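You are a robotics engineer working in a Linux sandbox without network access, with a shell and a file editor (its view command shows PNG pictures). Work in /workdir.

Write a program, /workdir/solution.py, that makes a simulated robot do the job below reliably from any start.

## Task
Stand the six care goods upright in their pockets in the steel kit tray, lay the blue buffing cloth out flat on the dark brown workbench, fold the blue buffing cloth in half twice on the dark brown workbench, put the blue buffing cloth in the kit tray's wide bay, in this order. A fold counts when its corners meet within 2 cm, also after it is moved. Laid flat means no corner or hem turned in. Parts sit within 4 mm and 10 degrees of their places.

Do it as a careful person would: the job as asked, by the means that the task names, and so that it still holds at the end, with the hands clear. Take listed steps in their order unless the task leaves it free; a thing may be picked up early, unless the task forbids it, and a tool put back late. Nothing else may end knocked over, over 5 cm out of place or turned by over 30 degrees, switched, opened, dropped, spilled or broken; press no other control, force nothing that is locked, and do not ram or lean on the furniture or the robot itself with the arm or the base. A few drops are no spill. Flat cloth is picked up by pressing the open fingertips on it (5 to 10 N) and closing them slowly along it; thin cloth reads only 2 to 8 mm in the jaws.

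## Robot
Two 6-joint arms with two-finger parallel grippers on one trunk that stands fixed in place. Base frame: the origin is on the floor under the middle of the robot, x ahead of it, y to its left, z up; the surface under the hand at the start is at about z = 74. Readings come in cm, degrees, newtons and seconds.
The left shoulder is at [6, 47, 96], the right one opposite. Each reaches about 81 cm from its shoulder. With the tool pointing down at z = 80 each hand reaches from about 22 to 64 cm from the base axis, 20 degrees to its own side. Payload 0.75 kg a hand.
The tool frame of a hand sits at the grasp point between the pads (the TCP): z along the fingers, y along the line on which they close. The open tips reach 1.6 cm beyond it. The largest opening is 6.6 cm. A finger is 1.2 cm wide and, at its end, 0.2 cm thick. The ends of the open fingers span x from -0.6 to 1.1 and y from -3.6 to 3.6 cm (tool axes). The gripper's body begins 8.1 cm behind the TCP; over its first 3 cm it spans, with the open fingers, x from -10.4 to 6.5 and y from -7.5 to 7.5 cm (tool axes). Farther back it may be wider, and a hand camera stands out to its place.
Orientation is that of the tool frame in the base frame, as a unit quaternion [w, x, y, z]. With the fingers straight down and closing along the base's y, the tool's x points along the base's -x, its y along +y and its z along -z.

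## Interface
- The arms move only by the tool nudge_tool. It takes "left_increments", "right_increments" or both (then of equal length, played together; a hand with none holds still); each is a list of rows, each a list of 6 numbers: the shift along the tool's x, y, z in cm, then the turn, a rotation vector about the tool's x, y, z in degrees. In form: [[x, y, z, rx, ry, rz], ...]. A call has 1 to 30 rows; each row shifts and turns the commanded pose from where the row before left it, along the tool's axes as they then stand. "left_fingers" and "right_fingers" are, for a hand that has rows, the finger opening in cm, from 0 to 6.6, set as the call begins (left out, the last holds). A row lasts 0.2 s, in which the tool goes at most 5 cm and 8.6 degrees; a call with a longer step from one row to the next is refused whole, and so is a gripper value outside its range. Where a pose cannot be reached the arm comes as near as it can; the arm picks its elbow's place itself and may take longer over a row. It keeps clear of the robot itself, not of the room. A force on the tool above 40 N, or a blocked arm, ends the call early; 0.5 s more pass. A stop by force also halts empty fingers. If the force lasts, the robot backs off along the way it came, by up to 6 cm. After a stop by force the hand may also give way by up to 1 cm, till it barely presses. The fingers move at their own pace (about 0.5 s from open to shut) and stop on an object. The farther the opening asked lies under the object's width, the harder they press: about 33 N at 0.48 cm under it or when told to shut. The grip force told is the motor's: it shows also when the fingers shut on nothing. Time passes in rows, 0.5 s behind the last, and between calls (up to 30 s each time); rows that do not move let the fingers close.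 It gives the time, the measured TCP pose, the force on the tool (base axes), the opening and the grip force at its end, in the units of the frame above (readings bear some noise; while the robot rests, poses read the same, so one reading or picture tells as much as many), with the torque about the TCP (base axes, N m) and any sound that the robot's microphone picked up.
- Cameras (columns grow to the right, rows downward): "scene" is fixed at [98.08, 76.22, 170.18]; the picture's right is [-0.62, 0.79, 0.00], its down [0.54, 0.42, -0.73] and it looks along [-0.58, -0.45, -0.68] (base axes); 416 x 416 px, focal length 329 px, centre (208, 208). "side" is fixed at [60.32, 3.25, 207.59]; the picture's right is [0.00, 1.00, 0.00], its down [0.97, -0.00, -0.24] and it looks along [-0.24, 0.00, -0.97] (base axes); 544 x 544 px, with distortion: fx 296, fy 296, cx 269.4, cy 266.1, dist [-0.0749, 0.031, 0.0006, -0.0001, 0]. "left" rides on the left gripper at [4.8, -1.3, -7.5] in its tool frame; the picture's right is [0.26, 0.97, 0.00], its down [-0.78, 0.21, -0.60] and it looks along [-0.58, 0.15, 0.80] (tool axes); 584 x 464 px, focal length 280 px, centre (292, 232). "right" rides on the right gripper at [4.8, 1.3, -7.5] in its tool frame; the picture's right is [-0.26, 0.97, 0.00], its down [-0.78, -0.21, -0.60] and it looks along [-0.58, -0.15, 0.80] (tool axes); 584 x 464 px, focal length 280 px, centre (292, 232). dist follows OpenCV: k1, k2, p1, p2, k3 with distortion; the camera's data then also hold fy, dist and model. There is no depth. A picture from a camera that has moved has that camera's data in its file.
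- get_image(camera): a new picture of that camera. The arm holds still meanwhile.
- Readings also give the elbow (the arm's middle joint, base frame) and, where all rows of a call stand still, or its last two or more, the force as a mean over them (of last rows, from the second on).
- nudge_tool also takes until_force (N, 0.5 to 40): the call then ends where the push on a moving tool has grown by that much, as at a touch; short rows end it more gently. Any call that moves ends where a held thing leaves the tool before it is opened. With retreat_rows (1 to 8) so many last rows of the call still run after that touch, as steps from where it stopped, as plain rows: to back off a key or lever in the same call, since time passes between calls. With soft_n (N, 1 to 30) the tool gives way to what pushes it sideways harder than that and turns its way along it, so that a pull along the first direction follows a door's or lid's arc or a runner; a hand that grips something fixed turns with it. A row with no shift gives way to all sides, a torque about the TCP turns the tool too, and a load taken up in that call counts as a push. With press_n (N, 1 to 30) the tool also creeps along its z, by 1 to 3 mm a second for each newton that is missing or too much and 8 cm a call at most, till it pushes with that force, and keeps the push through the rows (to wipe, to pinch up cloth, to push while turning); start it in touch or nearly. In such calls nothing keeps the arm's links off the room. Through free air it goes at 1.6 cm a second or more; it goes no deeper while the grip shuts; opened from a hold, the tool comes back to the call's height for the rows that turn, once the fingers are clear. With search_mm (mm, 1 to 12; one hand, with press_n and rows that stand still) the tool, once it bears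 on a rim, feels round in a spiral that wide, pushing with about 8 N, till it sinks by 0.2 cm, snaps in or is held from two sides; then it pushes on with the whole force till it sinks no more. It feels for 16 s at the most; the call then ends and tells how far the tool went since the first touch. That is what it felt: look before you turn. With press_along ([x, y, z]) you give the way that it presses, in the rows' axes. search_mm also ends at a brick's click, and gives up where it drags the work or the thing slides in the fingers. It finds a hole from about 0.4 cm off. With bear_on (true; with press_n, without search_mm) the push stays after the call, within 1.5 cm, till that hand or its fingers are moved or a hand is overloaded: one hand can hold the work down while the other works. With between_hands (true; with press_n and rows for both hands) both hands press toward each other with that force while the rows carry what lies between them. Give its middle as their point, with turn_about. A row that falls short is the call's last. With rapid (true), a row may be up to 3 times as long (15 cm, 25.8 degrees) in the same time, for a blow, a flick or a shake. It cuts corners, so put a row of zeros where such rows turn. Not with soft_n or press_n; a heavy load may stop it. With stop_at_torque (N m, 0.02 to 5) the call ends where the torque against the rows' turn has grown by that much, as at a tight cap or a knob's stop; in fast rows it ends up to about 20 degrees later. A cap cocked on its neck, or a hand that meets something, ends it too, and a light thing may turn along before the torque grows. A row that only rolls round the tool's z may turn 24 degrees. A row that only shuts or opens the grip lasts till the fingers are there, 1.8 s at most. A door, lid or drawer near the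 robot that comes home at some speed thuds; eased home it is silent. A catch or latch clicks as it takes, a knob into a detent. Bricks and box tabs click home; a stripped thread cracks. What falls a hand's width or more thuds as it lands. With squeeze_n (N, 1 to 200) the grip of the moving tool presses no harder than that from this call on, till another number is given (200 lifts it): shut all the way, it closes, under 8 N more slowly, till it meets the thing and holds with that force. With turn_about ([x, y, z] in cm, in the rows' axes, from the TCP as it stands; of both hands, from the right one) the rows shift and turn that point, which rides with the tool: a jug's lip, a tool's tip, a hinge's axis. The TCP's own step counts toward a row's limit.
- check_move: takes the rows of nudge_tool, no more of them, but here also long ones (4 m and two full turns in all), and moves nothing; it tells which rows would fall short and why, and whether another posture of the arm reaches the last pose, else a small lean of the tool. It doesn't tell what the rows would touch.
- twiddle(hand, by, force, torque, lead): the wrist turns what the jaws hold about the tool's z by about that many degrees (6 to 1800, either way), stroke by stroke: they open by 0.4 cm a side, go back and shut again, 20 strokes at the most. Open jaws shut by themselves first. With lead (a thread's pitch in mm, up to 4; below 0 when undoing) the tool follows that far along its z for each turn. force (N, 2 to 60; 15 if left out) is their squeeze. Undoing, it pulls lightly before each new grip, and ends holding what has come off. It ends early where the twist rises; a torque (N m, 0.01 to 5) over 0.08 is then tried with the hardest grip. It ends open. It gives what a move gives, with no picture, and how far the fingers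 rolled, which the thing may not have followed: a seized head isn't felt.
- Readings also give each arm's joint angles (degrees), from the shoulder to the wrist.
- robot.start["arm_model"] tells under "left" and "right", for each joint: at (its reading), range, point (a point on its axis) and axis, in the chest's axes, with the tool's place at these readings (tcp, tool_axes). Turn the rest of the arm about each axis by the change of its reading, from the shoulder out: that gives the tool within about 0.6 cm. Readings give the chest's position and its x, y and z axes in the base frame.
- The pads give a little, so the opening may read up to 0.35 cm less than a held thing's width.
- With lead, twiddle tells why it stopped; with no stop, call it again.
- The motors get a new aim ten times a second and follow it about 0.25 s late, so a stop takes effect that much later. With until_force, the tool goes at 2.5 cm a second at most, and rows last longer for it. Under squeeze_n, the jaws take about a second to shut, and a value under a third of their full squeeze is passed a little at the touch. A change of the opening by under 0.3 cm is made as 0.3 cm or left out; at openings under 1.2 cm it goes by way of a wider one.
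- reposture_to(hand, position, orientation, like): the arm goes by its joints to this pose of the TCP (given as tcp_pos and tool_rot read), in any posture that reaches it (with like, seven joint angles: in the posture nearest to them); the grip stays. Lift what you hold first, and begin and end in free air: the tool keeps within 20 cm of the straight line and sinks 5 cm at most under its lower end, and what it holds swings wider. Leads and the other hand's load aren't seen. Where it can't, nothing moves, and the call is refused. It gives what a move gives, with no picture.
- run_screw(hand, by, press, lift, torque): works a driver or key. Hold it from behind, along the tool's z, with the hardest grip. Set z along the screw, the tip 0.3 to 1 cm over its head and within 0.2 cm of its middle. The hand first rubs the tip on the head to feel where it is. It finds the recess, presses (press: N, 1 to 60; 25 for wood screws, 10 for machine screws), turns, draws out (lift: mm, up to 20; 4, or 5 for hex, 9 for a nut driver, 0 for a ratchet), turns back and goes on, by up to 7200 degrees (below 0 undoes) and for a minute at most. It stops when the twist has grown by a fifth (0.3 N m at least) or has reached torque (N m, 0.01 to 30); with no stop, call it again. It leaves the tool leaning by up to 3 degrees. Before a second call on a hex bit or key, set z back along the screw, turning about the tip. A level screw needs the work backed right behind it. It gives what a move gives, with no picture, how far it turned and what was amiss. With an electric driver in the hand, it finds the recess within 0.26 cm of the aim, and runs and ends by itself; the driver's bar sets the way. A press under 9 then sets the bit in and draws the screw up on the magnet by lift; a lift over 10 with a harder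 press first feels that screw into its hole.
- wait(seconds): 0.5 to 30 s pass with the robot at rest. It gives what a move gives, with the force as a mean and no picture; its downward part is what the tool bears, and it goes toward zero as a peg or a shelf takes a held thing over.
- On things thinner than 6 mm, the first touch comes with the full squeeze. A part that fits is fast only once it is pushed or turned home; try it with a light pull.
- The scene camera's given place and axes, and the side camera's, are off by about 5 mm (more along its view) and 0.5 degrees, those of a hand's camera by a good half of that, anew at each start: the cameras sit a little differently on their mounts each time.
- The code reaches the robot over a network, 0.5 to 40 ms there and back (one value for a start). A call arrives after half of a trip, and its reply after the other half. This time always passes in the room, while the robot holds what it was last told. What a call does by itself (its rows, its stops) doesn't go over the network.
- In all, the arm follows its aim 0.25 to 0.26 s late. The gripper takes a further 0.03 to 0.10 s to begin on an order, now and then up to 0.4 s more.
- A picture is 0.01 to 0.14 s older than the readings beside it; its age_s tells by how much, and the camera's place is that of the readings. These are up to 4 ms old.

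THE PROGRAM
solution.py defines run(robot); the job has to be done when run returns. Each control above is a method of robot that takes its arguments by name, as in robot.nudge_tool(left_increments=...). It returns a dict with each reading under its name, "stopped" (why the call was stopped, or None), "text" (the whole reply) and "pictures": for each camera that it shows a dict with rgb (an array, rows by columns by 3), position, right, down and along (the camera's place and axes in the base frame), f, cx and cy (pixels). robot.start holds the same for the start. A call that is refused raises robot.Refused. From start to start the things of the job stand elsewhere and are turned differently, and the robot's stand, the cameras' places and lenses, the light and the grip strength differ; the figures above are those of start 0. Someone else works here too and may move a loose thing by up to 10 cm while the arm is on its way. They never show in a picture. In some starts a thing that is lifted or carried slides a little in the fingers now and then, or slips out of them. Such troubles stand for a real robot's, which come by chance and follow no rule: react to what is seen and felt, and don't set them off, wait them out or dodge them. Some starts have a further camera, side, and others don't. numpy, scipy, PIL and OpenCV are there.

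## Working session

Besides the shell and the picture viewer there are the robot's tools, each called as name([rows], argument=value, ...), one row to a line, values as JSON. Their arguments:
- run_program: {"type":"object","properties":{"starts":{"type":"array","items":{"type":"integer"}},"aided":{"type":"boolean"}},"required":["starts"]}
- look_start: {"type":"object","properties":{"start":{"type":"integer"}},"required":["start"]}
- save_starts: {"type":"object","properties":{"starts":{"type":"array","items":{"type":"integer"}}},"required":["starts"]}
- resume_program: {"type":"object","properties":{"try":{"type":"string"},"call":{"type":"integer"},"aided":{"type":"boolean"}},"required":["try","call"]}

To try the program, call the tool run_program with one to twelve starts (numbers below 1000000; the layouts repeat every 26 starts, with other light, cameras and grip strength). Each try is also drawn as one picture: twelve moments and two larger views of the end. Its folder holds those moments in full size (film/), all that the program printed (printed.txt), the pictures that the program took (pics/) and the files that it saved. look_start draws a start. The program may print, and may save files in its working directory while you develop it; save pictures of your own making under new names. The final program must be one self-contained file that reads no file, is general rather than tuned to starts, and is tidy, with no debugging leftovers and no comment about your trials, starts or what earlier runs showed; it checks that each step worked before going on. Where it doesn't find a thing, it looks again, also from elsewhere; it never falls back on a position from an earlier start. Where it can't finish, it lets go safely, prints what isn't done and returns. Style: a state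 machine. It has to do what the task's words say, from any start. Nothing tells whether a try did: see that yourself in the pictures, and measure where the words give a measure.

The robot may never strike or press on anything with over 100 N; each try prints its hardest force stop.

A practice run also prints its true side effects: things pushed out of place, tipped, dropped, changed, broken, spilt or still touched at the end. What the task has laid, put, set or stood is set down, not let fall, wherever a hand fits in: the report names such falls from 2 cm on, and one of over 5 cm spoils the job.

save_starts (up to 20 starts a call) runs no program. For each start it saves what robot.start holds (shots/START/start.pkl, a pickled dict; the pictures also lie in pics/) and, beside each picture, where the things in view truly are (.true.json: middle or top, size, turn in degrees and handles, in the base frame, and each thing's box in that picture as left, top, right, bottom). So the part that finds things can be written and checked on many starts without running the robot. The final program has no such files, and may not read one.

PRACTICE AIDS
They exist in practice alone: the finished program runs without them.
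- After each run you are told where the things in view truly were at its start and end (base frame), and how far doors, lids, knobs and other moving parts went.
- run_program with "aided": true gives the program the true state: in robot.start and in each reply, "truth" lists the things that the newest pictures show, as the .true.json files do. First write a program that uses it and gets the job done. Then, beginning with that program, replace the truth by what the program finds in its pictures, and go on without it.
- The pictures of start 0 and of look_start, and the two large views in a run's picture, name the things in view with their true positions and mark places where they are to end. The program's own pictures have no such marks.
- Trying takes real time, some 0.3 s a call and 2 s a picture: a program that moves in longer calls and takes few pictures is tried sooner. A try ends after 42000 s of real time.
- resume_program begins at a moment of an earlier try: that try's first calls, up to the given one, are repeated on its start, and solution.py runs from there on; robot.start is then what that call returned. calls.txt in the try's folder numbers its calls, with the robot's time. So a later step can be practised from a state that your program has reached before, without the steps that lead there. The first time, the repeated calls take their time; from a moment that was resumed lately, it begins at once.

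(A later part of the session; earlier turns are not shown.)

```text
Trouble: 6.61 is not a number from 0 to 6.6
  310 s  back_off
Trouble: 6.61 is not a number from 0 to 6.6
  311 s  back_off
Trouble: 6.61 is not a number from 0 to 6.6
  313 s  back_off
Trouble: 6.61 is not a number from 0 to 6.6
  314 s  back_off
Trouble: 6.61 is not a number from 0 to 6.6
  316 s  back_off
Trouble: 6.61 is not a number from 0 to 6.6
  317 s  back_off
Trouble: 6.61 is not a number from 0 to 6.6
  319 s  back_off
Trouble: 6.61 is not a number from 0 to 6.6
  320 s  back_off
Trouble: 6.61 is not a number from 0 to 6.6
  322 s  back_off
Trouble: 6.61 is not a number from 0 to 6.6
  323 s  back_off
Trouble: 6.61 is not a number from 0 to 6.6
  325 s  back_off
Trouble: 6.61 is not a number from 0 to 6.6
  326 s  withdraw
Trouble: 6.61 is not a number from 0 to 6.6
Not done: stand the block in its pocket; stand the jar in its pocket; lay the cloth out flat; fold it in half; fold it in half again; put it in the wide bay.

start 1010: the program ran to its end; ended at 1277 s after 843 calls; force stops 0; side effects: none; picture: runs/221_start1010/film.png
truly, at the start (base frame, cm): steel kit tray middle [32.8, 28.1, 75.4], turned -94.0 degrees; polish bottle middle [67.9, 9.9, 78.4], turned -31.0 degrees; wax jar middle [48.7, 7.5, 76.0], turned 82.0 degrees; buffing bar middle [54.1, 34.4, 77.1], turned -131.0 degrees; buffing bar middle [65.9, 29.1, 77.1], turned 166.0 degrees; scouring block middle [66.4, -3.2, 76.3], turned 176.0 degrees; hand brush middle [48.1, -1.2, 76.5], turned 160.0 degrees; blue buffing cloth middle [36.6, -18.8, 76.4], its own corners [[40.2, -24.5, 74.2], [49.0, -21.9, 74.1], [39.5, -25.1, 78.1], [26.1, -17.7, 74.1]], 18% lying open; dark brown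 workbench top [55.0, -35.5, 74.0], turned -90.0 degrees; kit tray's wide bay top [32.5, 24.6, 74.4], turned -94.0 degrees
truly, at the end (base frame, cm): steel kit tray middle [32.7, 30.4, 75.4], turned -93.0 degrees; polish bottle middle [23.7, 40.6, 78.8], turned -91.0 degrees; wax jar middle [29.1, 40.1, 76.4], turned 75.0 degrees; buffing bar middle [34.7, 41.7, 77.5], turned -93.0 degrees; buffing bar middle [34.4, 38.1, 77.5], turned -94.0 degrees; scouring block middle [38.7, 39.8, 76.7], turned -93.0 degrees; hand brush middle [43.0, 39.4, 76.9], turned 87.0 degrees; blue buffing cloth middle [33.3, 29.1, 74.8], its own corners [[44.0, 34.9, 74.5], [43.2, 35.5, 74.6], [42.4, 34.8, 74.5], [42.8, 33.4, 74.5]], 26% lying open; dark brown workbench top [55.0, -35.5, 74.0], turned -90.0 degrees; kit tray's wide bay top [32.5, 26.9, 74.4], turned -93.0 degrees; polishing cloth middle [54.3, -73.2, 74.1], its own corners [[45.4, -66.0, 74.2], [47.1, -81.6, 74.1], [62.8, -80.2, 74.1], [61.1, -64.6, 74.1]], 100% lying open
1 s  calibrate_left
   47 s  survey
   63 s  calibrate_right
   99 s  choose
   99 s  approach
  105 s  grip
  114 s  carry
  120 s  seat
  127 s  release
  134 s  choose
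  134 s  approach
  137 s  grip
  146 s  carry
  152 s  seat
  161 s  release
  170 s  choose
  170 s  approach
  172 s  grip
  181 s  carry
  185 s  seat
  195 s  release
  202 s  choose
  202 s  approach
  206 s  grip
  212 s  carry
  218 s  seat
  277 s  release
  285 s  choose
  285 s  approach
  289 s  grip
  300 s  carry
  304 s  set_down
  309 s  release
  313 s  choose
  313 s  approach
  317 s  grip
  326 s  carry
  332 s  seat
  341 s  release
  347 s  choose
  347 s  approach
  349 s  grip
  361 s  carry
  366 s  set_down
  369 s  release
  374 s  choose
  374 s  approach
  379 s  grip
Trouble: the fingers did not close on the bar
  384 s  back_off
  387 s  survey
  401 s  choose
  401 s  approach
  411 s  grip
  418 s  carry
  421 s  set_down
  423 s  release
  428 s  choose
  428 s  approach
  431 s  grip
  440 s  carry
  444 s  seat
  454 s  release
  463 s  choose
  463 s  approach
  473 s  grip
  484 s  release
  487 s  choose
  487 s  approach
  489 s  choose
  489 s  approach
  491 s  grip
  500 s  carry
  505 s  set_down
Trouble: the hand cannot go there
  506 s  put_aside
  507 s  carry
  508 s  set_down
  511 s  release
  515 s  choose
  515 s  approach
  529 s  grip
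  536 s  carry
  542 s  seat
  550 s  release
  558 s  choose
  558 s  slide_tray
  558 s  make_way
  558 s  slide_tray
  558 s  chart_bench
  597 s  decide
  597 s  flatten
  597 s  spread
  597 s  pull
  630 s  inspect
  636 s  decide
  636 s  flatten
  636 s  spread
  687 s  inspect
  706 s  decide
  706 s  flatten
  706 s  spread
  749 s  inspect
  767 s  decide
  767 s  flatten
  767 s  groom
  830 s  inspect
  844 s  decide
  844 s  fold_once
  894 s  inspect
  908 s  decide
  908 s  fold_again
The four corners lie within 1.8 cm.
  976 s  inspect
  977 s  decide
  977 s  stow
Trouble: the fingers, at 0.32 cm, do not hold all the layers
 1025 s  back_off
 1027 s  inspect
 1039 s  decide
 1039 s  stow
Trouble: the fingers, at 0.39 cm, do not hold all the layers
 1091 s  back_off
 1093 s  inspect
 1105 s  decide
 1105 s  stow
 1113 s  drag
 1126 s  inspect
 1134 s  decide
 1134 s  stow
 1141 s  drag
 1156 s  inspect
 1162 s  decide
 1162 s  stow
 1210 s  check_bay
The four corners lie within 1.3 cm.
 1253 s  tidy_up
 1253 s  survey
 1270 s  choose
 1270 s  slide_tray
 1270 s  withdraw
The job is done.

start 1011: the program ran to its end; ended at 2322 s after 1369 calls; force stops 0; side effects: none; picture: runs/221_start1011/film.png
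truly, at the start (base frame, cm): steel kit tray middle [39.5, 43.4, 75.4], turned -89.0 degrees; polish bottle middle [71.1, 54.0, 78.4], turned -175.0 degrees; wax jar middle [57.4, 20.2, 76.0], turned -75.0 degrees; buffing bar middle [71.6, 41.8, 77.1], turned -151.0 degrees; buffing bar middle [65.7, 39.9, 77.1], turned -127.0 degrees; scouring block middle [61.3, 50.2, 76.3], turned -79.0 degrees; hand brush middle [59.0, 33.4, 76.5], turned 108.0 degrees; blue buffing cloth middle [38.1, 10.7, 77.1], its own corners [[39.3, 5.4, 74.1], [46.6, 3.0, 74.9], [41.3, 6.6, 77.6], [33.1, 19.4, 74.1]], 17% lying open; dark brown workbench top [60.0, -10.5, 74.0], turned -90.0 degrees; kit tray's wide bay top [39.5, 39.9, 74.4], turned -89.0 degrees; washer middle [70.8, -14.7, 76.0], turned -90.0 degrees; sleeve nut middle [72.8, -12.5, 76.3], turned 36.0 degrees; sleeve nut middle [74.6, -11.7, 76.4], turned -83.0 degrees; washer middle [73.0, -16.3, 76.8], turned -90.0 degrees
truly, at the end (base frame, cm): steel kit tray middle [38.4, 43.9, 75.4], turned -87.0 degrees; polish bottle middle [28.3, 52.9, 78.8], turned -63.0 degrees; wax jar middle [33.9, 53.3, 76.4], turned -77.0 degrees; buffing bar middle [39.2, 55.3, 77.5], turned -177.0 degrees; buffing bar middle [39.4, 51.7, 77.5], turned -87.0 degrees; scouring block middle [43.3, 53.8, 76.7], turned -87.0 degrees; hand brush middle [47.6, 54.0, 76.9], turned -86.0 degrees; blue buffing cloth middle [38.9, 40.6, 74.8], its own corners [[49.8, 35.5, 75.3], [49.0, 35.6, 75.4], [49.4, 35.6, 74.5], [49.6, 35.6, 74.8]], 26% lying open; dark brown workbench top [60.0, -10.5, 74.0], turned -90.0 degrees; kit tray's wide bay top [38.6, 40.4, 74.4], turned -87.0 degrees
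truly, parts that move: spray bottle trigger turns from 0 (shut) to 20 (open) degrees: -0 at the start, -0 to -0 on the way, -0 at the end
  421 s  seat
  434 s  release
  443 s  choose
  443 s  approach
Trouble: the brush is not where it was seen
  445 s  back_off
  447 s  survey
  484 s  choose
  484 s  approach
Trouble: the brush is not where it was seen
  493 s  back_off
  494 s  survey
  531 s  choose
  531 s  rake
  548 s  survey
  561 s  choose
  561 s  rake
  574 s  survey
  587 s  choose
  587 s  rake
  600 s  survey
  613 s  choose
  613 s  approach
  620 s  grip
  628 s  carry
Trouble: the left hand cannot carry the brush there
  628 s  put_aside
  629 s  carry
  636 s  set_down
  639 s  release
  643 s  choose
  643 s  approach
  647 s  grip
  654 s  carry
  658 s  seat
  667 s  release
  676 s  choose
  676 s  slide_tray
  676 s  make_way
  676 s  slide_tray
  676 s  chart_bench
  727 s  decide
  727 s  flatten
  727 s  spread
  727 s  pull
  770 s  inspect
  781 s  decide
  781 s  flatten
  781 s  spread
  830 s  inspect
  848 s  decide
  848 s  flatten
  848 s  spread
  890 s  inspect
  906 s  decide
  906 s  flatten
  906 s  groom
  971 s  inspect
  985 s  decide
  985 s  fold_once
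 1027 s  inspect
 1042 s  decide
 1042 s  fold_again
The four corners lie within 8.6 cm.
 1173 s  inspect
 1175 s  decide
 1175 s  pull
 1208 s  inspect
 1212 s  decide
 1212 s  flatten
 1212 s  spread
 1259 s  inspect
 1282 s  decide
 1282 s  flatten
 1282 s  spread
 1282 s  pull
 1318 s  inspect
 1329 s  decide
 1329 s  flatten
 1329 s  spread
 1378 s  inspect
 1393 s  decide
 1393 s  flatten
 1393 s  spread
 1436 s  inspect
 1462 s  decide
 1462 s  flatten
 1462 s  groom
 1528 s  inspect
 1544 s  decide
 1544 s  flatten
 1544 s  turn_over
 1586 s  inspect
 1602 s  decide
 1602 s  flatten
 1602 s  spread
 1650 s  inspect
 1676 s  decide
 1676 s  flatten
 1676 s  groom
 1731 s  inspect
 1749 s  decide
 1749 s  flatten
 1749 s  turn_over
Trouble: the cloth does not lie as it was seen
 1763 s  back_off
 1768 s  inspect
 1793 s  decide
 1793 s  flatten
 1793 s  wipe
 1832 s  inspect
 1851 s  decide
 1851 s  flatten
 1851 s  groom
 1912 s  inspect
 1929 s  decide
 1929 s  fold_once
 1929 s  spread
 1980 s  inspect
 1995 s  decide
 1995 s  flatten
 1995 s  groom
 2058 s  inspect
 2074 s  decide
 2074 s  fold_once
 2117 s  inspect
 2129 s  decide
 2129 s  fold_again
The four corners lie within 1.0 cm.
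 2205 s  inspect
 2212 s  decide
 2212 s  stow
 2264 s  check_bay
The four corners lie within 1.2 cm.
 2298 s  tidy_up
 2298 s  survey
 2314 s  choose
 2314 s  slide_tray
 2314 s  withdraw
The job is done.

start 1012: the program ran to its end; ended at 150 s after 140 calls; force stops 0; side effects: none; picture: runs/221_start1012/film.png
truly, at the start (base frame, cm): steel kit tray middle [32.7, 21.2, 75.4], turned 94.0 degrees; polish bottle middle [65.9, 4.4, 78.4], turned 145.0 degrees; wax jar middle [55.1, 22.5, 76.0], turned 0.0 degrees; buffing bar middle [65.5, 19.4, 77.1], turned -86.0 degrees; buffing bar middle [50.4, 12.0, 77.1], turned 24.0 degrees; scouring block middle [61.9, -16.1, 76.3], turned 90.0 degrees; hand brush middle [52.9, -13.1, 76.5], turned -100.0 degrees; blue buffing cloth middle [40.1, -21.0, 76.4], its own corners [[41.5, -27.6, 74.2], [52.3, -26.6, 74.1], [43.6, -25.3, 79.9], [31.8, -11.6, 74.1]], 20% lying open; dark brown workbench top [50.0, -40.5, 74.0], turned -90.0 degrees; kit tray's wide bay top [32.4, 24.6, 74.4], turned 94.0 degrees
truly, at the end (base frame, cm): steel kit tray middle [32.7, 21.2, 75.4], turned 94.0 degrees; polish bottle middle [65.9, 4.4, 78.4], turned 145.0 degrees; wax jar middle [50.5, 20.2, 76.0], turned -1.0 degrees; buffing bar middle [65.5, 19.4, 77.1], turned -86.0 degrees; buffing bar middle [50.4, 12.0, 77.1], turned 24.0 degrees; scouring block middle [61.9, -16.1, 76.3], turned 90.0 degrees; hand brush middle [52.9, -13.1, 76.5], turned -100.0 degrees; blue buffing cloth middle [40.1, -21.0, 76.4], its own corners [[41.5, -27.6, 74.2], [52.3, -26.6, 74.1], [43.6, -25.3, 79.9], [31.8, -11.6, 74.1]], 20% lying open; dark brown workbench top [50.0, -40.5, 74.0], turned -90.0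 degrees; kit tray's wide bay top [32.4, 24.6, 74.4], turned 94.0 degrees; washer middle [87.0, 14.0, 100.2], turned -90.0 degrees; sleeve nut middle [86.6, 14.0, 101.1], turned -90.0 degrees; polishing cloth middle [49.3, -78.2, 74.1], its own corners [[40.4, -71.0, 74.2], [42.1, -86.7, 74.1], [57.8, -85.2, 74.1], [56.1, -69.6, 74.1]], 100% lying open; studded drum middle [92.0, 3.5, 88.1], turned -57.0 degrees
    0 s  wake
    2 s  find_tray
    7 s  calibrate_left
   47 s  survey
   62 s  calibrate_right
   98 s  choose
   98 s  approach
  103 s  grip
Trouble: the jar is not under the hand
  105 s  back_off
Trouble: 6.61 is not a number from 0 to 6.6
  106 s  back_off
Trouble: 6.61 is not a number from 0 to 6.6
  108 s  back_off
Trouble: 6.61 is not a number from 0 to 6.6
  109 s  back_off
Trouble: 6.61 is not a number from 0 to 6.6
  111 s  back_off
Trouble: 6.61 is not a number from 0 to 6.6
  112 s  back_off
Trouble: 6.61 is not a number from 0 to 6.6
  114 s  back_off
Trouble: 6.61 is not a number from 0 to 6.6
  115 s  back_off
Trouble: 6.61 is not a number from 0 to 6.6
  116 s  back_off
Trouble: 6.61 is not a number from 0 to 6.6
  118 s  back_off
Trouble: 6.61 is not a number from 0 to 6.6
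  119 s  back_off
Trouble: 6.61 is not a number from 0 to 6.6
  121 s  back_off
Trouble: 6.61 is not a number from 0 to 6.6
  122 s  back_off
Trouble: 6.61 is not a number from 0 to 6.6
  124 s  back_off
Trouble: 6.61 is not a number from 0 to 6.6
  125 s  back_off
Trouble: 6.61 is not a number from 0 to 6.6
  127 s  back_off
Trouble: 6.61 is not a number from 0 to 6.6
  128 s  back_off
Trouble: 6.61 is not a number from 0 to 6.6
  130 s  back_off
Trouble: 6.61 is not a number from 0 to 6.6
  131 s  back_off
Trouble: 6.61 is not a number from 0 to 6.6
  132 s  back_off
Trouble: 6.61 is not a number from 0 to 6.6
  134 s  back_off
Trouble: 6.61 is not a number from 0 to 6.6
  135 s  back_off
Trouble: 6.61 is not a number from 0 to 6.6
  137 s  back_off
Trouble: 6.61 is not a number from 0 to 6.6
  138 s  back_off
Trouble: 6.61 is not a number from 0 to 6.6
  140 s  back_off
Trouble: 6.61 is not a number from 0 to 6.6
  141 s  back_off
Trouble: 6.61 is not a number from 0 to 6.6
  143 s  back_off
Trouble: 6.61 is not a number from 0 to 6.6
  144 s  back_off
Trouble: 6.61 is not a number from 0 to 6.6
  146 s  back_off
Trouble: 6.61 is not a number from 0 to 6.6
  147 s  back_off
Trouble: 6.61 is not a number from 0 to 6.6
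  148 s  withdraw
Trouble: 6.61 is not a number from 0 to 6.6
Not done: stand the brush in its pocket; stand the block in its pocket; stand the jar in its pocket; stand the bar in its pocket; stand the bar in its pocket; stand the bottle in its pocket; lay the cloth out flat; fold it in half; fold it in half again; put it in the wide bay.

start 1013: the program ran to its end; ended at 7663 s after 4451 calls; force stops 0; side effects: none; picture: runs/221_start1013/film.png
truly, at the start (base frame, cm): steel kit tray middle [34.7, 22.7, 75.4], turned 7.0 degrees; polish bottle middle [60.3, 30.9, 78.4], turned -120.0 degrees; wax jar middle [68.3, 18.9, 76.0], turned -131.0 degrees; buffing bar middle [53.6, 11.7, 77.1], turned -33.0 degrees; buffing bar middle [72.9, 32.5, 77.1], turned -168.0 degrees; scouring block middle [59.7, 18.5, 76.3], turned -37.0 degrees; hand brush middle [56.9, -1.3, 76.5], turned 159.0 degrees; blue buffing cloth middle [38.0, -12.9, 76.8], its own corners [[37.6, -19.4, 74.2], [47.9, -19.7, 74.1], [40.3, -19.6, 77.0], [30.5, -5.4, 74.1]], 17% lying open; dark brown workbench top [55.0, -35.5, 74.0], turned -90.0 degrees; kit tray's wide bay top [38.2, 23.1, 74.4], turned 7.0 degrees
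truly, at the end (base frame, cm): steel kit tray middle [34.6, 22.1, 75.4], turned 7.0 degrees; polish bottle middle [26.3, 11.4, 78.8], turned -132.0 degrees; wax jar middle [25.5, 16.8, 76.4], turned -171.0 degrees; buffing bar middle [26.7, 22.3, 77.5], turned 7.0 degrees; buffing bar middle [22.9, 21.8, 77.5], turned -173.0 degrees; scouring block middle [24.4, 26.5, 76.7], turned 7.0 degrees; hand brush middle [23.8, 30.6, 76.9], turned 6.0 degrees; blue buffing cloth middle [44.1, -8.5, 74.2], its own corners [[60.9, -25.8, 74.2], [34.0, -27.9, 74.1], [26.7, 8.6, 74.1], [54.6, 12.1, 74.7]], 97% lying open; dark brown workbench top [55.0, -35.5, 74.0], turned -90.0 degrees; kit tray's wide bay top [38.0, 22.6, 74.4], turned 7.0 degrees

 5968 s  flatten
 5968 s  turn_over
 6010 s  inspect
 6023 s  decide
 6023 s  flatten
 6023 s  spread
 6067 s  inspect
 6085 s  decide
 6085 s  flatten
 6085 s  groom
 6153 s  inspect
 6167 s  decide
 6167 s  flatten
 6167 s  turn_over
 6207 s  inspect
 6221 s  decide
 6221 s  flatten
 6221 s  spread
 6264 s  inspect
 6280 s  decide
 6280 s  flatten
 6280 s  groom
Trouble: the cloth does not lie as it was seen
 6286 s  back_off
 6287 s  inspect
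 6296 s  decide
 6296 s  flatten
 6296 s  groom
Trouble: the cloth does not lie as it was seen
 6303 s  back_off
 6304 s  inspect
 6313 s  decide
 6313 s  flatten
 6313 s  groom
Trouble: the cloth does not lie as it was seen
 6320 s  back_off
 6321 s  inspect
 6330 s  decide
 6330 s  flatten
 6330 s  spread
 6382 s  inspect
 6397 s  decide
 6397 s  flatten
 6397 s  groom
 6440 s  inspect
 6457 s  decide
 6457 s  flatten
 6457 s  turn_over
 6498 s  inspect
 6512 s  decide
 6512 s  flatten
 6512 s  wipe
 6547 s  inspect
 6570 s  decide
 6570 s  flatten
 6570 s  spread
Trouble: the left hand does not reach the cloth
 6574 s  back_off
 6576 s  inspect
 6589 s  decide
 6589 s  flatten
 6589 s  spread
 6637 s  inspect
 6651 s  decide
 6651 s  flatten
 6651 s  groom
 6721 s  inspect
 6735 s  decide
 6735 s  flatten
 6735 s  turn_over
 6787 s  inspect
 6802 s  decide
 6802 s  flatten
 6802 s  spread
 6850 s  inspect
 6864 s  decide
 6864 s  flatten
 6864 s  groom
 6908 s  inspect
 6930 s  decide
 6930 s  flatten
 6930 s  turn_over
Trouble: the cloth does not lie as it was seen
 6946 s  back_off
 6951 s  inspect
 6964 s  decide
 6964 s  flatten
 6964 s  spread
 7011 s  inspect
 7026 s  decide
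 7026 s  flatten
 7026 s  groom
 7070 s  inspect
 7084 s  decide
 7084 s  flatten
 7084 s  pull
 7117 s  inspect
 7128 s  decide
 7128 s  flatten
 7128 s  spread
 7128 s  pull
 7178 s  inspect
 7188 s  decide
 7188 s  flatten
 7188 s  spread
 7237 s  inspect
 7252 s  decide
 7252 s  flatten
 7252 s  spread
 7307 s  inspect
 7323 s  decide
 7323 s  flatten
 7323 s  groom
 7379 s  inspect
 7399 s  decide
 7399 s  flatten
 7399 s  turn_over
 7449 s  inspect
 7462 s  decide
 7462 s  flatten
 7462 s  spread
 7509 s  inspect
 7529 s  decide
 7529 s  flatten
 7529 s  groom
 7610 s  inspect
 7624 s  decide
 7624 s  flatten
 7624 s  turn_over
 7624 s  tidy_up
 7624 s  survey
 7643 s  choose
 7643 s  slide_tray
 7658 s  slide_tray
 7660 s  withdraw
Not done: lay the cloth out flat; fold it in half; fold it in half again; put it in the wide bay.

start 1014: the program ran to its end; ended at 1022 s after 653 calls; force stops 0; side effects: none; picture: runs/221_start1014/film.png
truly, at the start (base frame, cm): steel kit tray middle [37.7, 28.3, 75.4], turned -89.0 degrees; polish bottle middle [71.0, 24.2, 78.4], turned 74.0 degrees; wax jar middle [64.0, 8.4, 76.0], turned -42.0 degrees; buffing bar middle [55.3, 13.3, 77.1], turned 36.0 degrees; buffing bar middle [54.8, 23.4, 77.1], turned -102.0 degrees; scouring block middle [55.6, 37.2, 76.3], turned 131.0 degrees; hand brush middle [70.7, 30.9, 76.5], turned 80.0 degrees; blue buffing cloth middle [49.4, -6.0, 76.5], its own corners [[50.0, -12.0, 74.1], [58.5, -14.7, 74.1], [51.9, -13.3, 77.6], [42.6, 1.6, 74.1]], 17% lying open; dark brown workbench top [60.0, -30.5, 74.0], turned -90.0 degrees; kit tray's wide bay top [37.8, 24.8, 74.4], turned -89.0 degrees
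truly, at the end (base frame, cm): steel kit tray middle [37.9, 28.4, 75.4], turned -89.0 degrees; polish bottle middle [28.2, 37.8, 78.8], turned 30.0 degrees; wax jar middle [33.6, 37.9, 76.4], turned -11.0 degrees; buffing bar middle [39.0, 39.9, 77.5], turned 1.0 degrees; buffing bar middle [39.1, 36.1, 77.5], turned -89.0 degrees; scouring block middle [43.2, 38.1, 76.7], turned 91.0 degrees; hand brush middle [47.5, 38.3, 76.9], turned 91.0 degrees; blue buffing cloth middle [38.2, 23.3, 74.9], its own corners [[48.6, 17.0, 74.7], [48.4, 17.0, 74.9], [47.2, 19.5, 74.5], [47.6, 17.0, 74.5]], 26% lying open; dark brown workbench top [60.0, -30.5, 74.0], turned -90.0 degrees; kit tray's wide bay top [38.0, 24.9, 74.4], turned -89.0 degrees
    0 s  wake
    2 s  find_tray
    8 s  calibrate_left
   31 s  survey
   48 s  calibrate_right
   85 s  choose
   85 s  approach
   88 s  grip
   97 s  carry
  100 s  seat
  109 s  release
  117 s  choose
  117 s  approach
  120 s  grip
  126 s  carry
  130 s  seat
  141 s  release
  148 s  choose
  148 s  approach
  151 s  grip
Trouble: stopped in row 3 (left hand): the held thing left the tool; the commanded pose is now the measured one
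  159 s  back_off
  161 s  survey
  175 s  choose
  175 s  approach
  180 s  grip
  188 s  carry
  193 s  seat
  204 s  release
  212 s  choose
  212 s  approach
  216 s  grip
  224 s  carry
  227 s  set_down
  230 s  release
  234 s  choose
  234 s  approach
  238 s  grip
  245 s  carry
  248 s  seat
  269 s  release
  280 s  choose
  280 s  approach
  283 s  grip
  293 s  carry
  297 s  set_down
  299 s  release
  304 s  choose
  304 s  approach
  307 s  grip
  316 s  carry
  321 s  seat
  330 s  release
  336 s  choose
  336 s  approach
  340 s  grip
  347 s  carry
  352 s  set_down
  355 s  release
  359 s  choose
  359 s  approach
  361 s  grip
  368 s  carry
  374 s  seat
  382 s  release
  389 s  choose
  389 s  slide_tray
  389 s  make_way
  389 s  slide_tray
  389 s  chart_bench
  423 s  decide
  423 s  flatten
  423 s  spread
  423 s  pull
  460 s  inspect
  470 s  decide
  470 s  flatten
  470 s  spread
  517 s  inspect
  534 s  decide
  534 s  flatten
  534 s  spread
  582 s  inspect
  607 s  decide
  607 s  flatten
  607 s  groom
  673 s  inspect
  687 s  decide
  687 s  fold_once
  734 s  inspect
  745 s  decide
  745 s  fold_again
The four corners lie within 1.1 cm.
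  828 s  inspect
  835 s  decide
  835 s  stow
Trouble: the fingers, at 0.30 cm, do not hold all the layers
  884 s  back_off
  886 s  inspect
  900 s  decide
  900 s  stow
  950 s  check_bay
The four corners lie within 1.0 cm.
  999 s  tidy_up
  999 s  survey
 1014 s  choose
 1014 s  slide_tray
 1014 s  withdraw
The job is done.

start 1015: the program ran to its end; ended at 5259 s after 3037 calls; force stops 0; side effects: none; picture: runs/221_start1015/film.png
truly, at the start (base frame, cm): steel kit tray middle [37.1, 32.0, 75.4], turned -91.0 degrees; polish bottle middle [59.5, 35.2, 78.4], turned -171.0 degrees; wax jar middle [62.9, 8.6, 76.0], turned -174.0 degrees; buffing bar middle [72.6, 32.4, 77.1], turned -46.0 degrees; buffing bar middle [60.2, 19.6, 77.1], turned 83.0 degrees; scouring block middle [75.7, 38.5, 76.3], turned 22.0 degrees; hand brush middle [60.2, 27.6, 76.5], turned -128.0 degrees; blue buffing cloth middle [47.2, -7.3, 76.7], its own corners [[48.4, -13.6, 74.2], [57.3, -13.3, 74.1], [50.3, -12.5, 79.3], [38.9, 1.7, 74.1]], 17% lying open; dark brown workbench top [60.0, -30.5, 74.0], turned -90.0 degrees; kit tray's wide bay top [37.0, 28.5, 74.4], turned -91.0 degrees
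truly, at the end (base frame, cm): steel kit tray middle [36.9, 31.8, 75.4], turned -91.0 degrees; polish bottle middle [27.5, 41.6, 78.8], turned -170.0 degrees; wax jar middle [32.9, 41.4, 76.4], turned -123.0 degrees; buffing bar middle [38.2, 43.4, 77.5], turned -91.0 degrees; buffing bar middle [38.3, 39.6, 77.5], turned 89.0 degrees; scouring block middle [42.6, 41.4, 76.7], turned 89.0 degrees; hand brush middle [46.8, 41.2, 76.9], turned -91.0 degrees; blue buffing cloth middle [36.8, 27.9, 74.8], its own corners [[46.1, 22.7, 74.5], [46.7, 21.9, 74.5], [47.2, 21.6, 75.0], [46.4, 21.7, 75.7]], 26% lying open; dark brown workbench top [60.0, -30.5, 74.0], turned -90.0 degrees; kit tray's wide bay top [36.8, 28.3, 74.4], turned -91.0 degrees
decide
 2922 s  fold_once
 2958 s  inspect
 2973 s  decide
 2973 s  flatten
 2973 s  spread
 3020 s  inspect
 3033 s  decide
 3033 s  flatten
 3033 s  spread
 3033 s  pull
 3065 s  inspect
 3074 s  decide
 3074 s  flatten
 3074 s  spread
 3122 s  inspect
 3138 s  decide
 3138 s  flatten
 3138 s  spread
 3182 s  inspect
 3198 s  decide
 3198 s  flatten
 3198 s  spread
 3244 s  inspect
 3258 s  decide
 3258 s  flatten
 3258 s  spread
 3305 s  inspect
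 3330 s  decide
 3330 s  flatten
 3330 s  groom
 3393 s  inspect
 3400 s  decide
 3400 s  flatten
 3400 s  turn_over
 3446 s  inspect
 3460 s  decide
 3460 s  flatten
 3460 s  spread
Trouble: the cloth does not lie as it was seen
 3481 s  back_off
 3487 s  inspect
 3502 s  decide
 3502 s  flatten
 3502 s  spread
 3562 s  inspect
 3579 s  decide
 3579 s  flatten
 3579 s  wipe
 3601 s  inspect
 3624 s  decide
 3624 s  flatten
 3624 s  turn_over
 3670 s  inspect
 3686 s  decide
 3686 s  flatten
 3686 s  spread
 3733 s  inspect
 3747 s  decide
 3747 s  flatten
 3747 s  turn_over
 3788 s  inspect
 3810 s  decide
 3810 s  flatten
 3810 s  spread
 3860 s  inspect
 3881 s  decide
 3881 s  flatten
 3881 s  turn_over
 3928 s  inspect
 3938 s  decide
 3938 s  flatten
 3938 s  spread
 3984 s  inspect
 4000 s  decide
 4000 s  flatten
 4000 s  groom
 4026 s  inspect
 4042 s  decide
 4042 s  fold_once
 4094 s  inspect
 4108 s  decide
 4108 s  fold_again
 4113 s  spread
 4162 s  inspect
 4180 s  decide
 4180 s  flatten
 4180 s  spread
 4227 s  inspect
 4242 s  decide
 4242 s  flatten
 4242 s  groom
 4308 s  inspect
 4323 s  decide
 4323 s  flatten
 4323 s  turn_over
 4365 s  inspect
 4378 s  decide
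 4378 s  flatten
 4378 s  spread
 4433 s  inspect
 4449 s  decide
 4449 s  flatten
 4449 s  groom
 4521 s  inspect
 4535 s  decide
 4535 s  flatten
 4535 s  turn_over
 4574 s  inspect
 4589 s  decide
 4589 s  flatten
 4589 s  spread
 4637 s  inspect
 4653 s  decide
 4653 s  flatten
 4653 s  groom
 4773 s  inspect
 4790 s  decide
 4790 s  flatten
 4790 s  turn_over
 4837 s  inspect
 4851 s  decide
 4851 s  flatten
 4851 s  spread
 4897 s  inspect
 4912 s  decide
 4912 s  flatten
 4912 s  groom
 4986 s  inspect
 5002 s  decide
 5002 s  fold_once
 5052 s  inspect
 5064 s  decide
 5064 s  fold_again
The four corners lie within 1.1 cm.
 5143 s  inspect
 5150 s  decide
 5150 s  stow
 5201 s  check_bay
The four corners lie within 0.9 cm.
 5235 s  tidy_up
 5235 s  survey
 5252 s  choose
 5252 s  slide_tray
 5252 s  withdraw
The job is done.

start 1016: the program ran to its end; ended at 338 s after 285 calls; force stops 0; side effects: none; picture: runs/221_start1016/film.png
truly, at the start (base frame, cm): steel kit tray middle [40.0, 24.1, 75.4], turned -180.0 degrees; polish bottle middle [71.1, 12.5, 78.4], turned -151.0 degrees; wax jar middle [75.2, 35.9, 76.0], turned -40.0 degrees; buffing bar middle [67.0, 24.5, 77.1], turned 143.0 degrees; buffing bar middle [61.1, 27.5, 77.1], turned -17.0 degrees; scouring block middle [60.8, 7.5, 76.3], turned -93.0 degrees; hand brush middle [58.5, -5.5, 76.5], turned -159.0 degrees; blue buffing cloth middle [42.4, -8.3, 76.0], its own corners [[46.5, -11.4, 74.1], [56.0, -8.6, 74.1], [51.6, -9.6, 78.4], [27.9, -11.2, 74.2]], 23% lying open; dark brown workbench top [60.0, -30.5, 74.0], turned -90.0 degrees; kit tray's wide bay top [36.5, 24.1, 74.4], turned -180.0 degrees
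truly, at the end (base frame, cm): steel kit tray middle [37.2, 24.2, 75.4], turned 180.0 degrees; polish bottle middle [71.1, 12.5, 78.4], turned -151.0 degrees; wax jar middle [75.0, 43.9, 76.0], turned -38.0 degrees; buffing bar middle [48.8, 26.2, 77.8], turned -180.0 degrees; buffing bar middle [45.0, 22.9, 77.5], turned 0.0 degrees; scouring block middle [46.9, 18.7, 76.7], turned 1.0 degrees; hand brush middle [58.5, -5.5, 76.5], turned -159.0 degrees; blue buffing cloth middle [42.4, -8.3, 76.0], its own corners [[46.5, -11.4, 74.1], [56.0, -8.6, 74.1], [51.6, -9.6, 78.4], [27.9, -11.2, 74.2]], 23% lying open; dark brown workbench top [60.0, -30.5, 74.0], turned -90.0 degrees; kit tray's wide bay top [33.7, 24.2, 74.4], turned 180.0 degrees; sleeve nut middle [88.9, 24.0, 82.7], turned -90.0 degrees; washer middle [89.9, 24.0, 83.0], turned -90.0 degrees; sleeve nut middle [88.9, 24.0, 93.5], turned -90.0 degrees; washer middle [89.9, 24.0, 93.0], turned -90.0 degrees; sleeve nut middle [96.6, 24.0, 75.0], turned -90.0 degrees; washer middle [97.0, 24.0, 76.0], turned -90.0 degrees
ach
  127 s  grip
  134 s  carry
  137 s  seat
  184 s  release
Trouble: the bar does not sit in its pocket
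  191 s  back_off
  191 s  survey
  202 s  choose
  202 s  approach
  223 s  grip
  231 s  carry
  236 s  set_down
  239 s  release
  243 s  choose
  243 s  approach
  244 s  grip
  251 s  carry
  255 s  seat
  264 s  release
  275 s  choose
  275 s  approach
  293 s  grip
Trouble: the jar is not under the hand
  296 s  back_off
Trouble: 6.61 is not a number from 0 to 6.6
  297 s  back_off
Trouble: 6.61 is not a number from 0 to 6.6
  299 s  back_off
Trouble: 6.61 is not a number from 0 to 6.6
  300 s  back_off
Trouble: 6.61 is not a number from 0 to 6.6
  302 s  back_off
Trouble: 6.61 is not a number from 0 to 6.6
  303 s  back_off
Trouble: 6.61 is not a number from 0 to 6.6
  304 s  back_off
Trouble: 6.61 is not a number from 0 to 6.6
  306 s  back_off
Trouble: 6.61 is not a number from 0 to 6.6
  307 s  back_off
Trouble: 6.61 is not a number from 0 to 6.6
  309 s  back_off
Trouble: 6.61 is not a number from 0 to 6.6
  310 s  back_off
Trouble: 6.61 is not a number from 0 to 6.6
  311 s  back_off
Trouble: 6.61 is not a number from 0 to 6.6
  313 s  back_off
Trouble: 6.61 is not a number from 0 to 6.6
  314 s  back_off
Trouble: 6.61 is not a number from 0 to 6.6
  316 s  back_off
Trouble: 6.61 is not a number from 0 to 6.6
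  317 s  back_off
Trouble: 6.61 is not a number from 0 to 6.6
  318 s  back_off
Trouble: 6.61 is not a number from 0 to 6.6
  320 s  back_off
Trouble: 6.61 is not a number from 0 to 6.6
  321 s  back_off
Trouble: 6.61 is not a number from 0 to 6.6
  323 s  back_off
Trouble: 6.61 is not a number from 0 to 6.6
  324 s  back_off
Trouble: 6.61 is not a number from 0 to 6.6
  326 s  back_off
Trouble: 6.61 is not a number from 0 to 6.6
  327 s  back_off
Trouble: 6.61 is not a number from 0 to 6.6
  328 s  back_off
Trouble: 6.61 is not a number from 0 to 6.6
  330 s  back_off
Trouble: 6.61 is not a number from 0 to 6.6
  331 s  back_off
Trouble: 6.61 is not a number from 0 to 6.6
  333 s  back_off
Trouble: 6.61 is not a number from 0 to 6.6
  334 s  back_off
Trouble: 6.61 is not a number from 0 to 6.6
  335 s  back_off
Trouble: 6.61 is not a number from 0 to 6.6
  337 s  withdraw
Trouble: 6.61 is not a number from 0 to 6.6
Not done: stand the brush in its pocket; stand the jar in its pocket; stand the bar in its pocket; stand the bottle in its pocket; lay the cloth out flat; fold it in half; fold it in half again; put it in the wide bay.
```

```bash
cd /workdir; grep -n "fingers" src/c_arm.py | head -30; grep -n "def back_off" -A22 src/j_job.py; grep -n "not under the hand" -B16 -A12 src/j_job.py; grep -n "\.opening" src/[c-k]_*.py | cut -c1-170 | head -50
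```

```text
114:        """Joints at which the camera looks at a point from behind the fingers, the nearest and steepest first."""
234:    def send(self, rows, fingers=None, **options):
241:                if fingers is not None:
242:                    call[arm.side + "_fingers"] = float(fingers)
254:    def follow(self, joints, fingers=None, free=True, **options):
259:        self.send({arm: arm.rows_along(path) for arm, path in joints.items()}, fingers, **options)
264:    def move(self, arm, poses, step=3.0, fingers=None, free=True):
266:        self.follow({arm: arm.line(poses, step)}, fingers, free)
268:    def move_both(self, poses, step=3.0, fingers=None, free=True):
278:        self.follow({arm: path[1:] for arm, path in joints.items()}, fingers, free)
280:    def travel(self, arm, q, clear=87.0, fingers=None):
291:        self.follow({arm: path}, fingers)
326:    def fingers(self, arms, opening, **options):
327:        """Open or shut the fingers, with the joints eased first so that the jolt does not move them on."""
331:        self.set_fingers(arms, opening, **options)
333:    def set_fingers(self, arms, opening, **options):
349:        """A picture from a hand's camera at its calibrated pose, with the fingers masked."""
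360:    """The camera's true place on the gripper, from the open fingers' outline in several pictures."""
469:    def back_off(self):
470-        self.let_go()
471-        return self.survey if self.world else self.find_tray
472-
473-    def withdraw(self):
474-        self.let_go()
475-        for arm in self.body.arms:
476-            self.body.park(arm)
477-
478-    def undone(self):
479-        filled = [thing.pocket for thing in self.world.things] if self.world else []
480-        astray = self.tray_home is not None and norm(self.world.tray.p - self.tray_home) > 4
481-        return (["stand the %s in its pocket" % pocket[0] for number, pocket in enumerate(POCKETS) if number not in filled]
482-                + ["slide the tray back"] * int(astray))
233-            raise Trouble("the %s is not where it was seen" % thing.kind.name)
234-        if any(arm.joints_for(tool, transfer.joints) is None for tool in transfer.way_in()):
235-            return self.choose
236-        return self.grip
237-
238-    def grip(self):
239-        """Lower the fingers round the thing, shut them and lift it a little."""
240-        transfer, body = self.transfer, self.body
241-        arm, thing = transfer.arm, transfer.thing
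242-        high, standoff, tool = transfer.way_in()
243-        body.travel(arm, arm.joints_for(high, transfer.joints), 85)
244-        body.move(arm, [standoff], 2.0)
245-        body.settle([arm], 0.4)
246-        view = body.look(arm)
247-        P('  standoff %.2f %.2f' % (view.shows(view.project(thing.points)).mean(), thing.agreement(view)))
248-        if view.shows(view.project(thing.points)).mean() > 0.5 and thing.agreement(view) < 0.35:
249:            raise Trouble("the %s is not under the hand" % thing.kind.name)
250-        body.move(arm, [tool], 1.0)
251-        before = thing.pose  #D
252-        thing.fit(body.look(arm), np.eye(3), (1, 1, 0.2, 0.3, 0.3, 5 * bool(thing.kind.symmetry) + 0.1), 0.6)
253-        P('  at grasp %.2f %.2f' % (thing.score, thing.sharpness), before.twist_to(thing.pose), 'tool miss', arm.tool.twist_to(thing.pose @ transfer.approach))
254-        if thing.score < 0.45:
255-            raise Trouble("the %s is not between the fingers" % thing.kind.name)
256-        tool = thing.pose @ transfer.approach
257-        if norm(arm.tool.p - tool.p) > 0.3 and arm.joints_for(tool) is not None:
258-            body.move(arm, [tool], 0.6, free=False)
259-            body.settle([arm], 0.3)
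260-        body.fingers([arm], 0.0, squeeze_n=thing.kind.squeeze)
261-        P('  gripped', arm.opening, arm.grip, arm.tool.twist_to(tool))
src/c_arm.py:72:        self.opening = reply[self.side + "_opening"]
src/c_arm.py:355:            view.hide(tool.apply(finger_points(side, arm.opening)), 18 if arm.mount is arm.given_mount else 6)
src/h_hold.py:340:            P('  pinched', arm.side, arm.opening, flat(arm.tool.p - shut.tool.p)[:2])
src/h_hold.py:439:        CLOTH('shut %.2f' % arm.opening, grip)
src/h_hold.py:440:        held = arm.opening
src/h_hold.py:444:                CLOTH('raised %.2f' % arm.opening, grip, False)
src/h_hold.py:447:            CLOTH('raised %.2f' % arm.opening, grip, False)
src/h_hold.py:496:        return arm in self.taken_at and least < arm.opening < 2.0
src/j_job.py:261:        P('  gripped', arm.opening, arm.grip, arm.tool.twist_to(tool))
src/j_job.py:262:        if not transfer.width - 0.6 < arm.opening < transfer.width + 0.5 + abs(transfer.askew) / 20:
src/j_job.py:273:        return self.held is not None and self.transfer.arm.opening > self.transfer.width - 0.7
src/j_job.py:286:        P('  held %.2f %.2f' % (thing.score, thing.sharpness), before.twist_to(self.held), arm.opening)
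src/j_job.py:466:                self.body.fingers([arm], max(arm.opening, self.transfer.loose))
src/k_cloth.py:399:        P('  opening', arm.opening)
src/k_cloth.py:400:        if arm.opening < 0.325:
```

```bash
cd /workdir && ls runs/221_start1014/pics | grep png | tail -32 | tr '\n' ' '; echo; ls runs/221_start1010/pics | grep png | tail -16 | tr '\n' ' '; echo; sed -n 215,304p src/g_sheet.py; cat gv.py | head -30
```

```text
520_right.png 523_right.png 526_right.png 530_left.png 533_left.png 547_right.png 549_right.png 551_right.png 554_right.png 556_right.png 573_right.png 579_right.png 597_right.png 599_right.png 601_right.png 604_left.png 606_left.png 639_right.png 641_right.png 645_left.png 647_left.png 665_left.png 673_left.png 675_left.png 677_left.png 689_left.png 695_left.png 698_left.png 700_left.png 702_left.png 704_left.png 706_left.png 
823_right.png 825_right.png 828_left.png 839_right.png 842_left.png 844_left.png 861_left.png 868_left.png 870_left.png 873_left.png 890_left.png 892_left.png 894_left.png 896_left.png 898_left.png 900_left.png 
        return steps[0] + back[0] < 0.75 and (pale - np.minimum.accumulate(pale))[:32].max() < 0.15

    def outer_corner(self, corner, ways):
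        """Near a folded cloth's open corner, whose long and short hems run these ways, where the outermost of them meet."""
        for way, across in (ways, ways[::-1], ways):
            corner = corner + way * (self.cut(corner, way, across)[0][0] - 0.05)
        return corner

    def top_corner(self, corner, ways, white):
        """Near there, where the first cross of white lines puts the top layer's corner, whether it is folded over, and its bend.

        `white` tells which of its hems, that at the end and that at the side, are white themselves."""
        pale = (self.pale - np.median(self.pale[self.mask > 0])) * (self.depth > 0.2)
        pale = cv2.GaussianBlur(pale, (0, 0), 0.25 / BENCH_CHART.cell)
        at = lambda points: ndimage.map_coordinates(pale, np.moveaxis(BENCH_CHART.cells(points), -1, 0)[::-1], order=1)
        lengths, offsets = first_lines(white), box_points(*[np.arange(-0.9, 3.3, 0.1)] * 2, (0,))[:, :2]
        crosses = corner + (lengths + offsets) @ ways
        legs = np.array([[about_z(angle) @ way for angle in range(-24, 25, 3)] for way in -ways])
        fits = at(crosses[:, None, None, None] + legs[:, :, None] * np.arange(-1.8, 3.9, 0.3)[:, None]).mean(-1)
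        best = (fits.max(2).sum(1) - 0.02 * np.linalg.norm(offsets, axis=1)).argmax()
        legs = legs[(0, 1), fits[best].argmax(1)]
        within = at(crosses[best] + box_points(*[np.r_[-3.2:-1.5:0.2, 1.1:3.6:0.2]] * 2, (0,))[:, :2] @ legs)
        contrast, stain = fits[best].max(1).min() - np.median(within), within.max() - np.median(within)
        hem, plain = np.argsort(~white)
        bend = self.bend(crosses[best] + lengths[plain] * legs[plain], legs[hem], -legs[plain], contrast) if white.sum() == 1 else 0.0
        P('  top %.2f %.2f %.2f' % (contrast, stain, bend), (crosses[best] + lengths @ legs - corner) @ ways.T); self.cross = crosses[best], legs * lengths[:, None]  #D
        return crosses[best] + lengths @ legs, stain > 0.55 * contrast, bend

    def bend(self, start, outward, along, contrast):
        """How far a white hem, a cell `outward` from a line that begins at `start`, bends on its way into the corner: it does if that stands up."""
        steps = np.arange(2.6, 6.0, 0.05)
        pale = sample(self.pale, BENCH_CHART.cells(start + np.arange(0.6, 3.5, 0.2)[:, None, None] * along + steps[:, None] * outward))
        edges = 0.05 * (np.maximum.accumulate(pale, axis=1) < np.median(pale[:, :20]) + 0.42 * contrast).sum(1)
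        inward = np.median(edges[9:]) - edges[:8]
        return max(inward.max(), -inward.min() - 0.5)

    def stops_short(self, corner, way, along):
        """How far from a corner a step in the outline along its hem shows that a lower layer ends, or 0."""
        steps = np.arange(0.8, 4.0, 0.1)
        cloth = 0.1 * sample(self.likeness, BENCH_CHART.cells(corner + steps[:, None, None] * along + np.arange(-1, 1.5, 0.1)[:, None] * way)).sum(1)
        rises = cloth[6:] - cloth[:-6]
        return steps[4 + rises.argmax()] * (rises.max() - np.median(rises) > 0.19)

    def layers(self, corner, ways, white):
        """All of these."""
        outer = self.outer_corner(corner, ways)
        top, flap, bend = self.top_corner(outer, ways, white)
        return Layers(outer, top, ways @ (top - outer), flap, bend, self.stops_short(outer, *ways))

    def tips(self):
        """The outline's convex corners, each with the directions of its two legs and how unlike a true corner it is."""
        ring = np.vstack([self.outline, self.outline[:1]])
        run = np.append(0, np.cumsum(np.linalg.norm(np.diff(ring, axis=0), axis=1)))
        steps = np.arange(0, run[-1], 0.2)
        at = lambda shift: np.column_stack([np.interp(steps + shift, run, ring[:, i], period=run[-1]) for i in range(3)])
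        bulge = on_chart(self.depth, (at(-2.5) + at(2.5)) / 2) > 0
        bulge = bulge * np.linalg.norm((at(-2.5) + at(2.5)) / 2 - at(0), axis=1)
        found = np.flatnonzero((bulge == ndimage.maximum_filter1d(bulge, 21, mode="wrap")) & (bulge > 0.6))
        legs = [[unit(at(5 * side)[i] - at(side)[i]) for side in (-1, 1)] for i in found]
        return [Tip(at(0)[i], pair, min(abs(angle_between(*pair) - 90) / 30, 1) + min(over(1.35, bulge[i]) / 0.5, 1))
                for i, pair in zip(found, legs)]

    def alignment(self, start, end, parts=4):
        """How well the white lines on the cloth's side of a line follow it, from -1 to 1: they do along a hem that lies on top."""
        inward = unit(np.cross(end - start, UP))
        inward *= np.sign(inward @ (self.outline.mean(0) - start))
        points = np.linspace(start, end, 160)[:, None] + np.arange(0, 6, 0.25)[:, None] * inward
        weave = (on_chart(self.weave, points) * (on_chart(self.depth, points) > 1.2)).reshape(parts, -1)
        return np.mean((weave.sum(1) * np.exp(-4j * np.radians(heading(end - start)))).real / (np.abs(weave).sum(1) + 1e-3))

    def true_corners(self):
        """The places of the outline's tips, those first that are square and lie along the white lines."""
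        doubt = lambda tip: tip.flaw - sum(self.alignment(tip.place, tip.place + 9 * leg, 1) for leg in tip.legs)
        return [tip.place for tip in sorted(self.tips(), key=doubt)]

    def offset(self, view, point, radius):
        """How far from where it was charted a closer view shows the cloth round a point, or None if it differs."""
        likeness, shown = cloth_chart(view, CLOTH_POINTS), sharpness(view, CLOTH_POINTS, 0.4)
        column, row = np.round(BENCH_CHART.cells(point)).astype(int)
        half, reach = int(radius / BENCH_CHART.cell), 20
        around = lambda chart, size: cv2.getRectSubPix(np.float32(chart), (2 * size + 1,) * 2, (float(column), float(row)))
        weight = around(shown > 0, half) * disk(half * BENCH_CHART.cell)
        misfit = cv2.matchTemplate(around(self.likeness, half + reach), around(likeness, half), cv2.TM_SQDIFF, mask=weight)
        shifts = np.stack(np.meshgrid(*[np.arange(-reach, reach + 1)] * 2), -1) * BENCH_CHART.cell
        misfit = misfit * BENCH_CHART.cell ** 2 + 0.3 * np.linalg.norm(shifts, axis=2)
        share = np.exp((misfit.min() - misfit) / 0.3)
        shift = (shifts * share[..., None]).sum((0, 1)) / share.sum()
        cloth = (around(likeness, half) * weight).sum() * BENCH_CHART.cell ** 2
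        P('  offset', -shift, 'misfit %.1f cloth %.0f' % (misfit.min(), cloth))
        return flat(-shift) if misfit.min() < 2 + radius and norm(shift) < 3.6 and cloth > 6 else None
"""pictures by event: spans(run,state) -> list of (run,t0,t1,outcome,[files])"""
import glob,re,os,sys,cv2,numpy as np,json
def events(d):
    L=[l.rstrip('\n') for l in open(d+'/printed.txt')]; ev=[]
    for l in L:
        if re.match(r'\s*\d+ s ',l): ev.append([l.split()[-1],float(l.split()[0]),''])
        elif ev: ev[-1][2]+=l
    calls={int(l.split()[0]):float(l.split()[1]) for l in open(d+'/calls.txt') if l[0].isdigit()}
    pics=sorted((int(os.path.basename(f).split('_')[0]),f) for f in glob.glob(d+'/pics/*.png'))
    pics=[f for n,f in pics if n]; ts=[(int(l.split()[0]),float(l.split()[1])) for l in open(d+'/calls.txt') if l[0].isdigit() and 'get_image' in l]; pics=[(n,f) for (n,t),f in zip(ts,pics)]
    out=[]
    for i,(e,t,msg) in enumerate(ev):
        t1=ev[i+1][1] if i+1<len(ev) else 1e9
        out.append(dict(run=d[-4:],state=e,t=t,t1=t1,msg=msg,next=[x[0] for x in ev[i+1:i+5]],i=i,pics=[f for n,f in pics if n and t+0.55<calls.get(n,0)<=t1+0.55]))
    return out
def allev(run='204'): return [e for d in sorted(glob.glob('/workdir/runs/%s_*'%run)) for e in events(d)]
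def montage(items,cols=5,w=320,out='/workdir/v/a.jpg'):
    ims=[]
    for f,label in items:
        im=cv2.imread(f) if isinstance(f,str) else f; im=cv2.resize(im,(w,int(w*im.shape[0]/im.shape[1])),interpolation=cv2.INTER_AREA if w<im.shape[1] else cv2.INTER_CUBIC)
        cv2.putText(im,label,(3,13),0,0.45,(0,0,0),3); cv2.putText(im,label,(3,13),0,0.45,(0,255,255),1); ims.append(im)
    while len(ims)%cols: ims.append(np.zeros_like(ims[0]))
    cv2.imwrite(out,np.vstack([np.hstack(ims[i:i+cols]) for i in range(0,len(ims),cols)]),[1,88])
```

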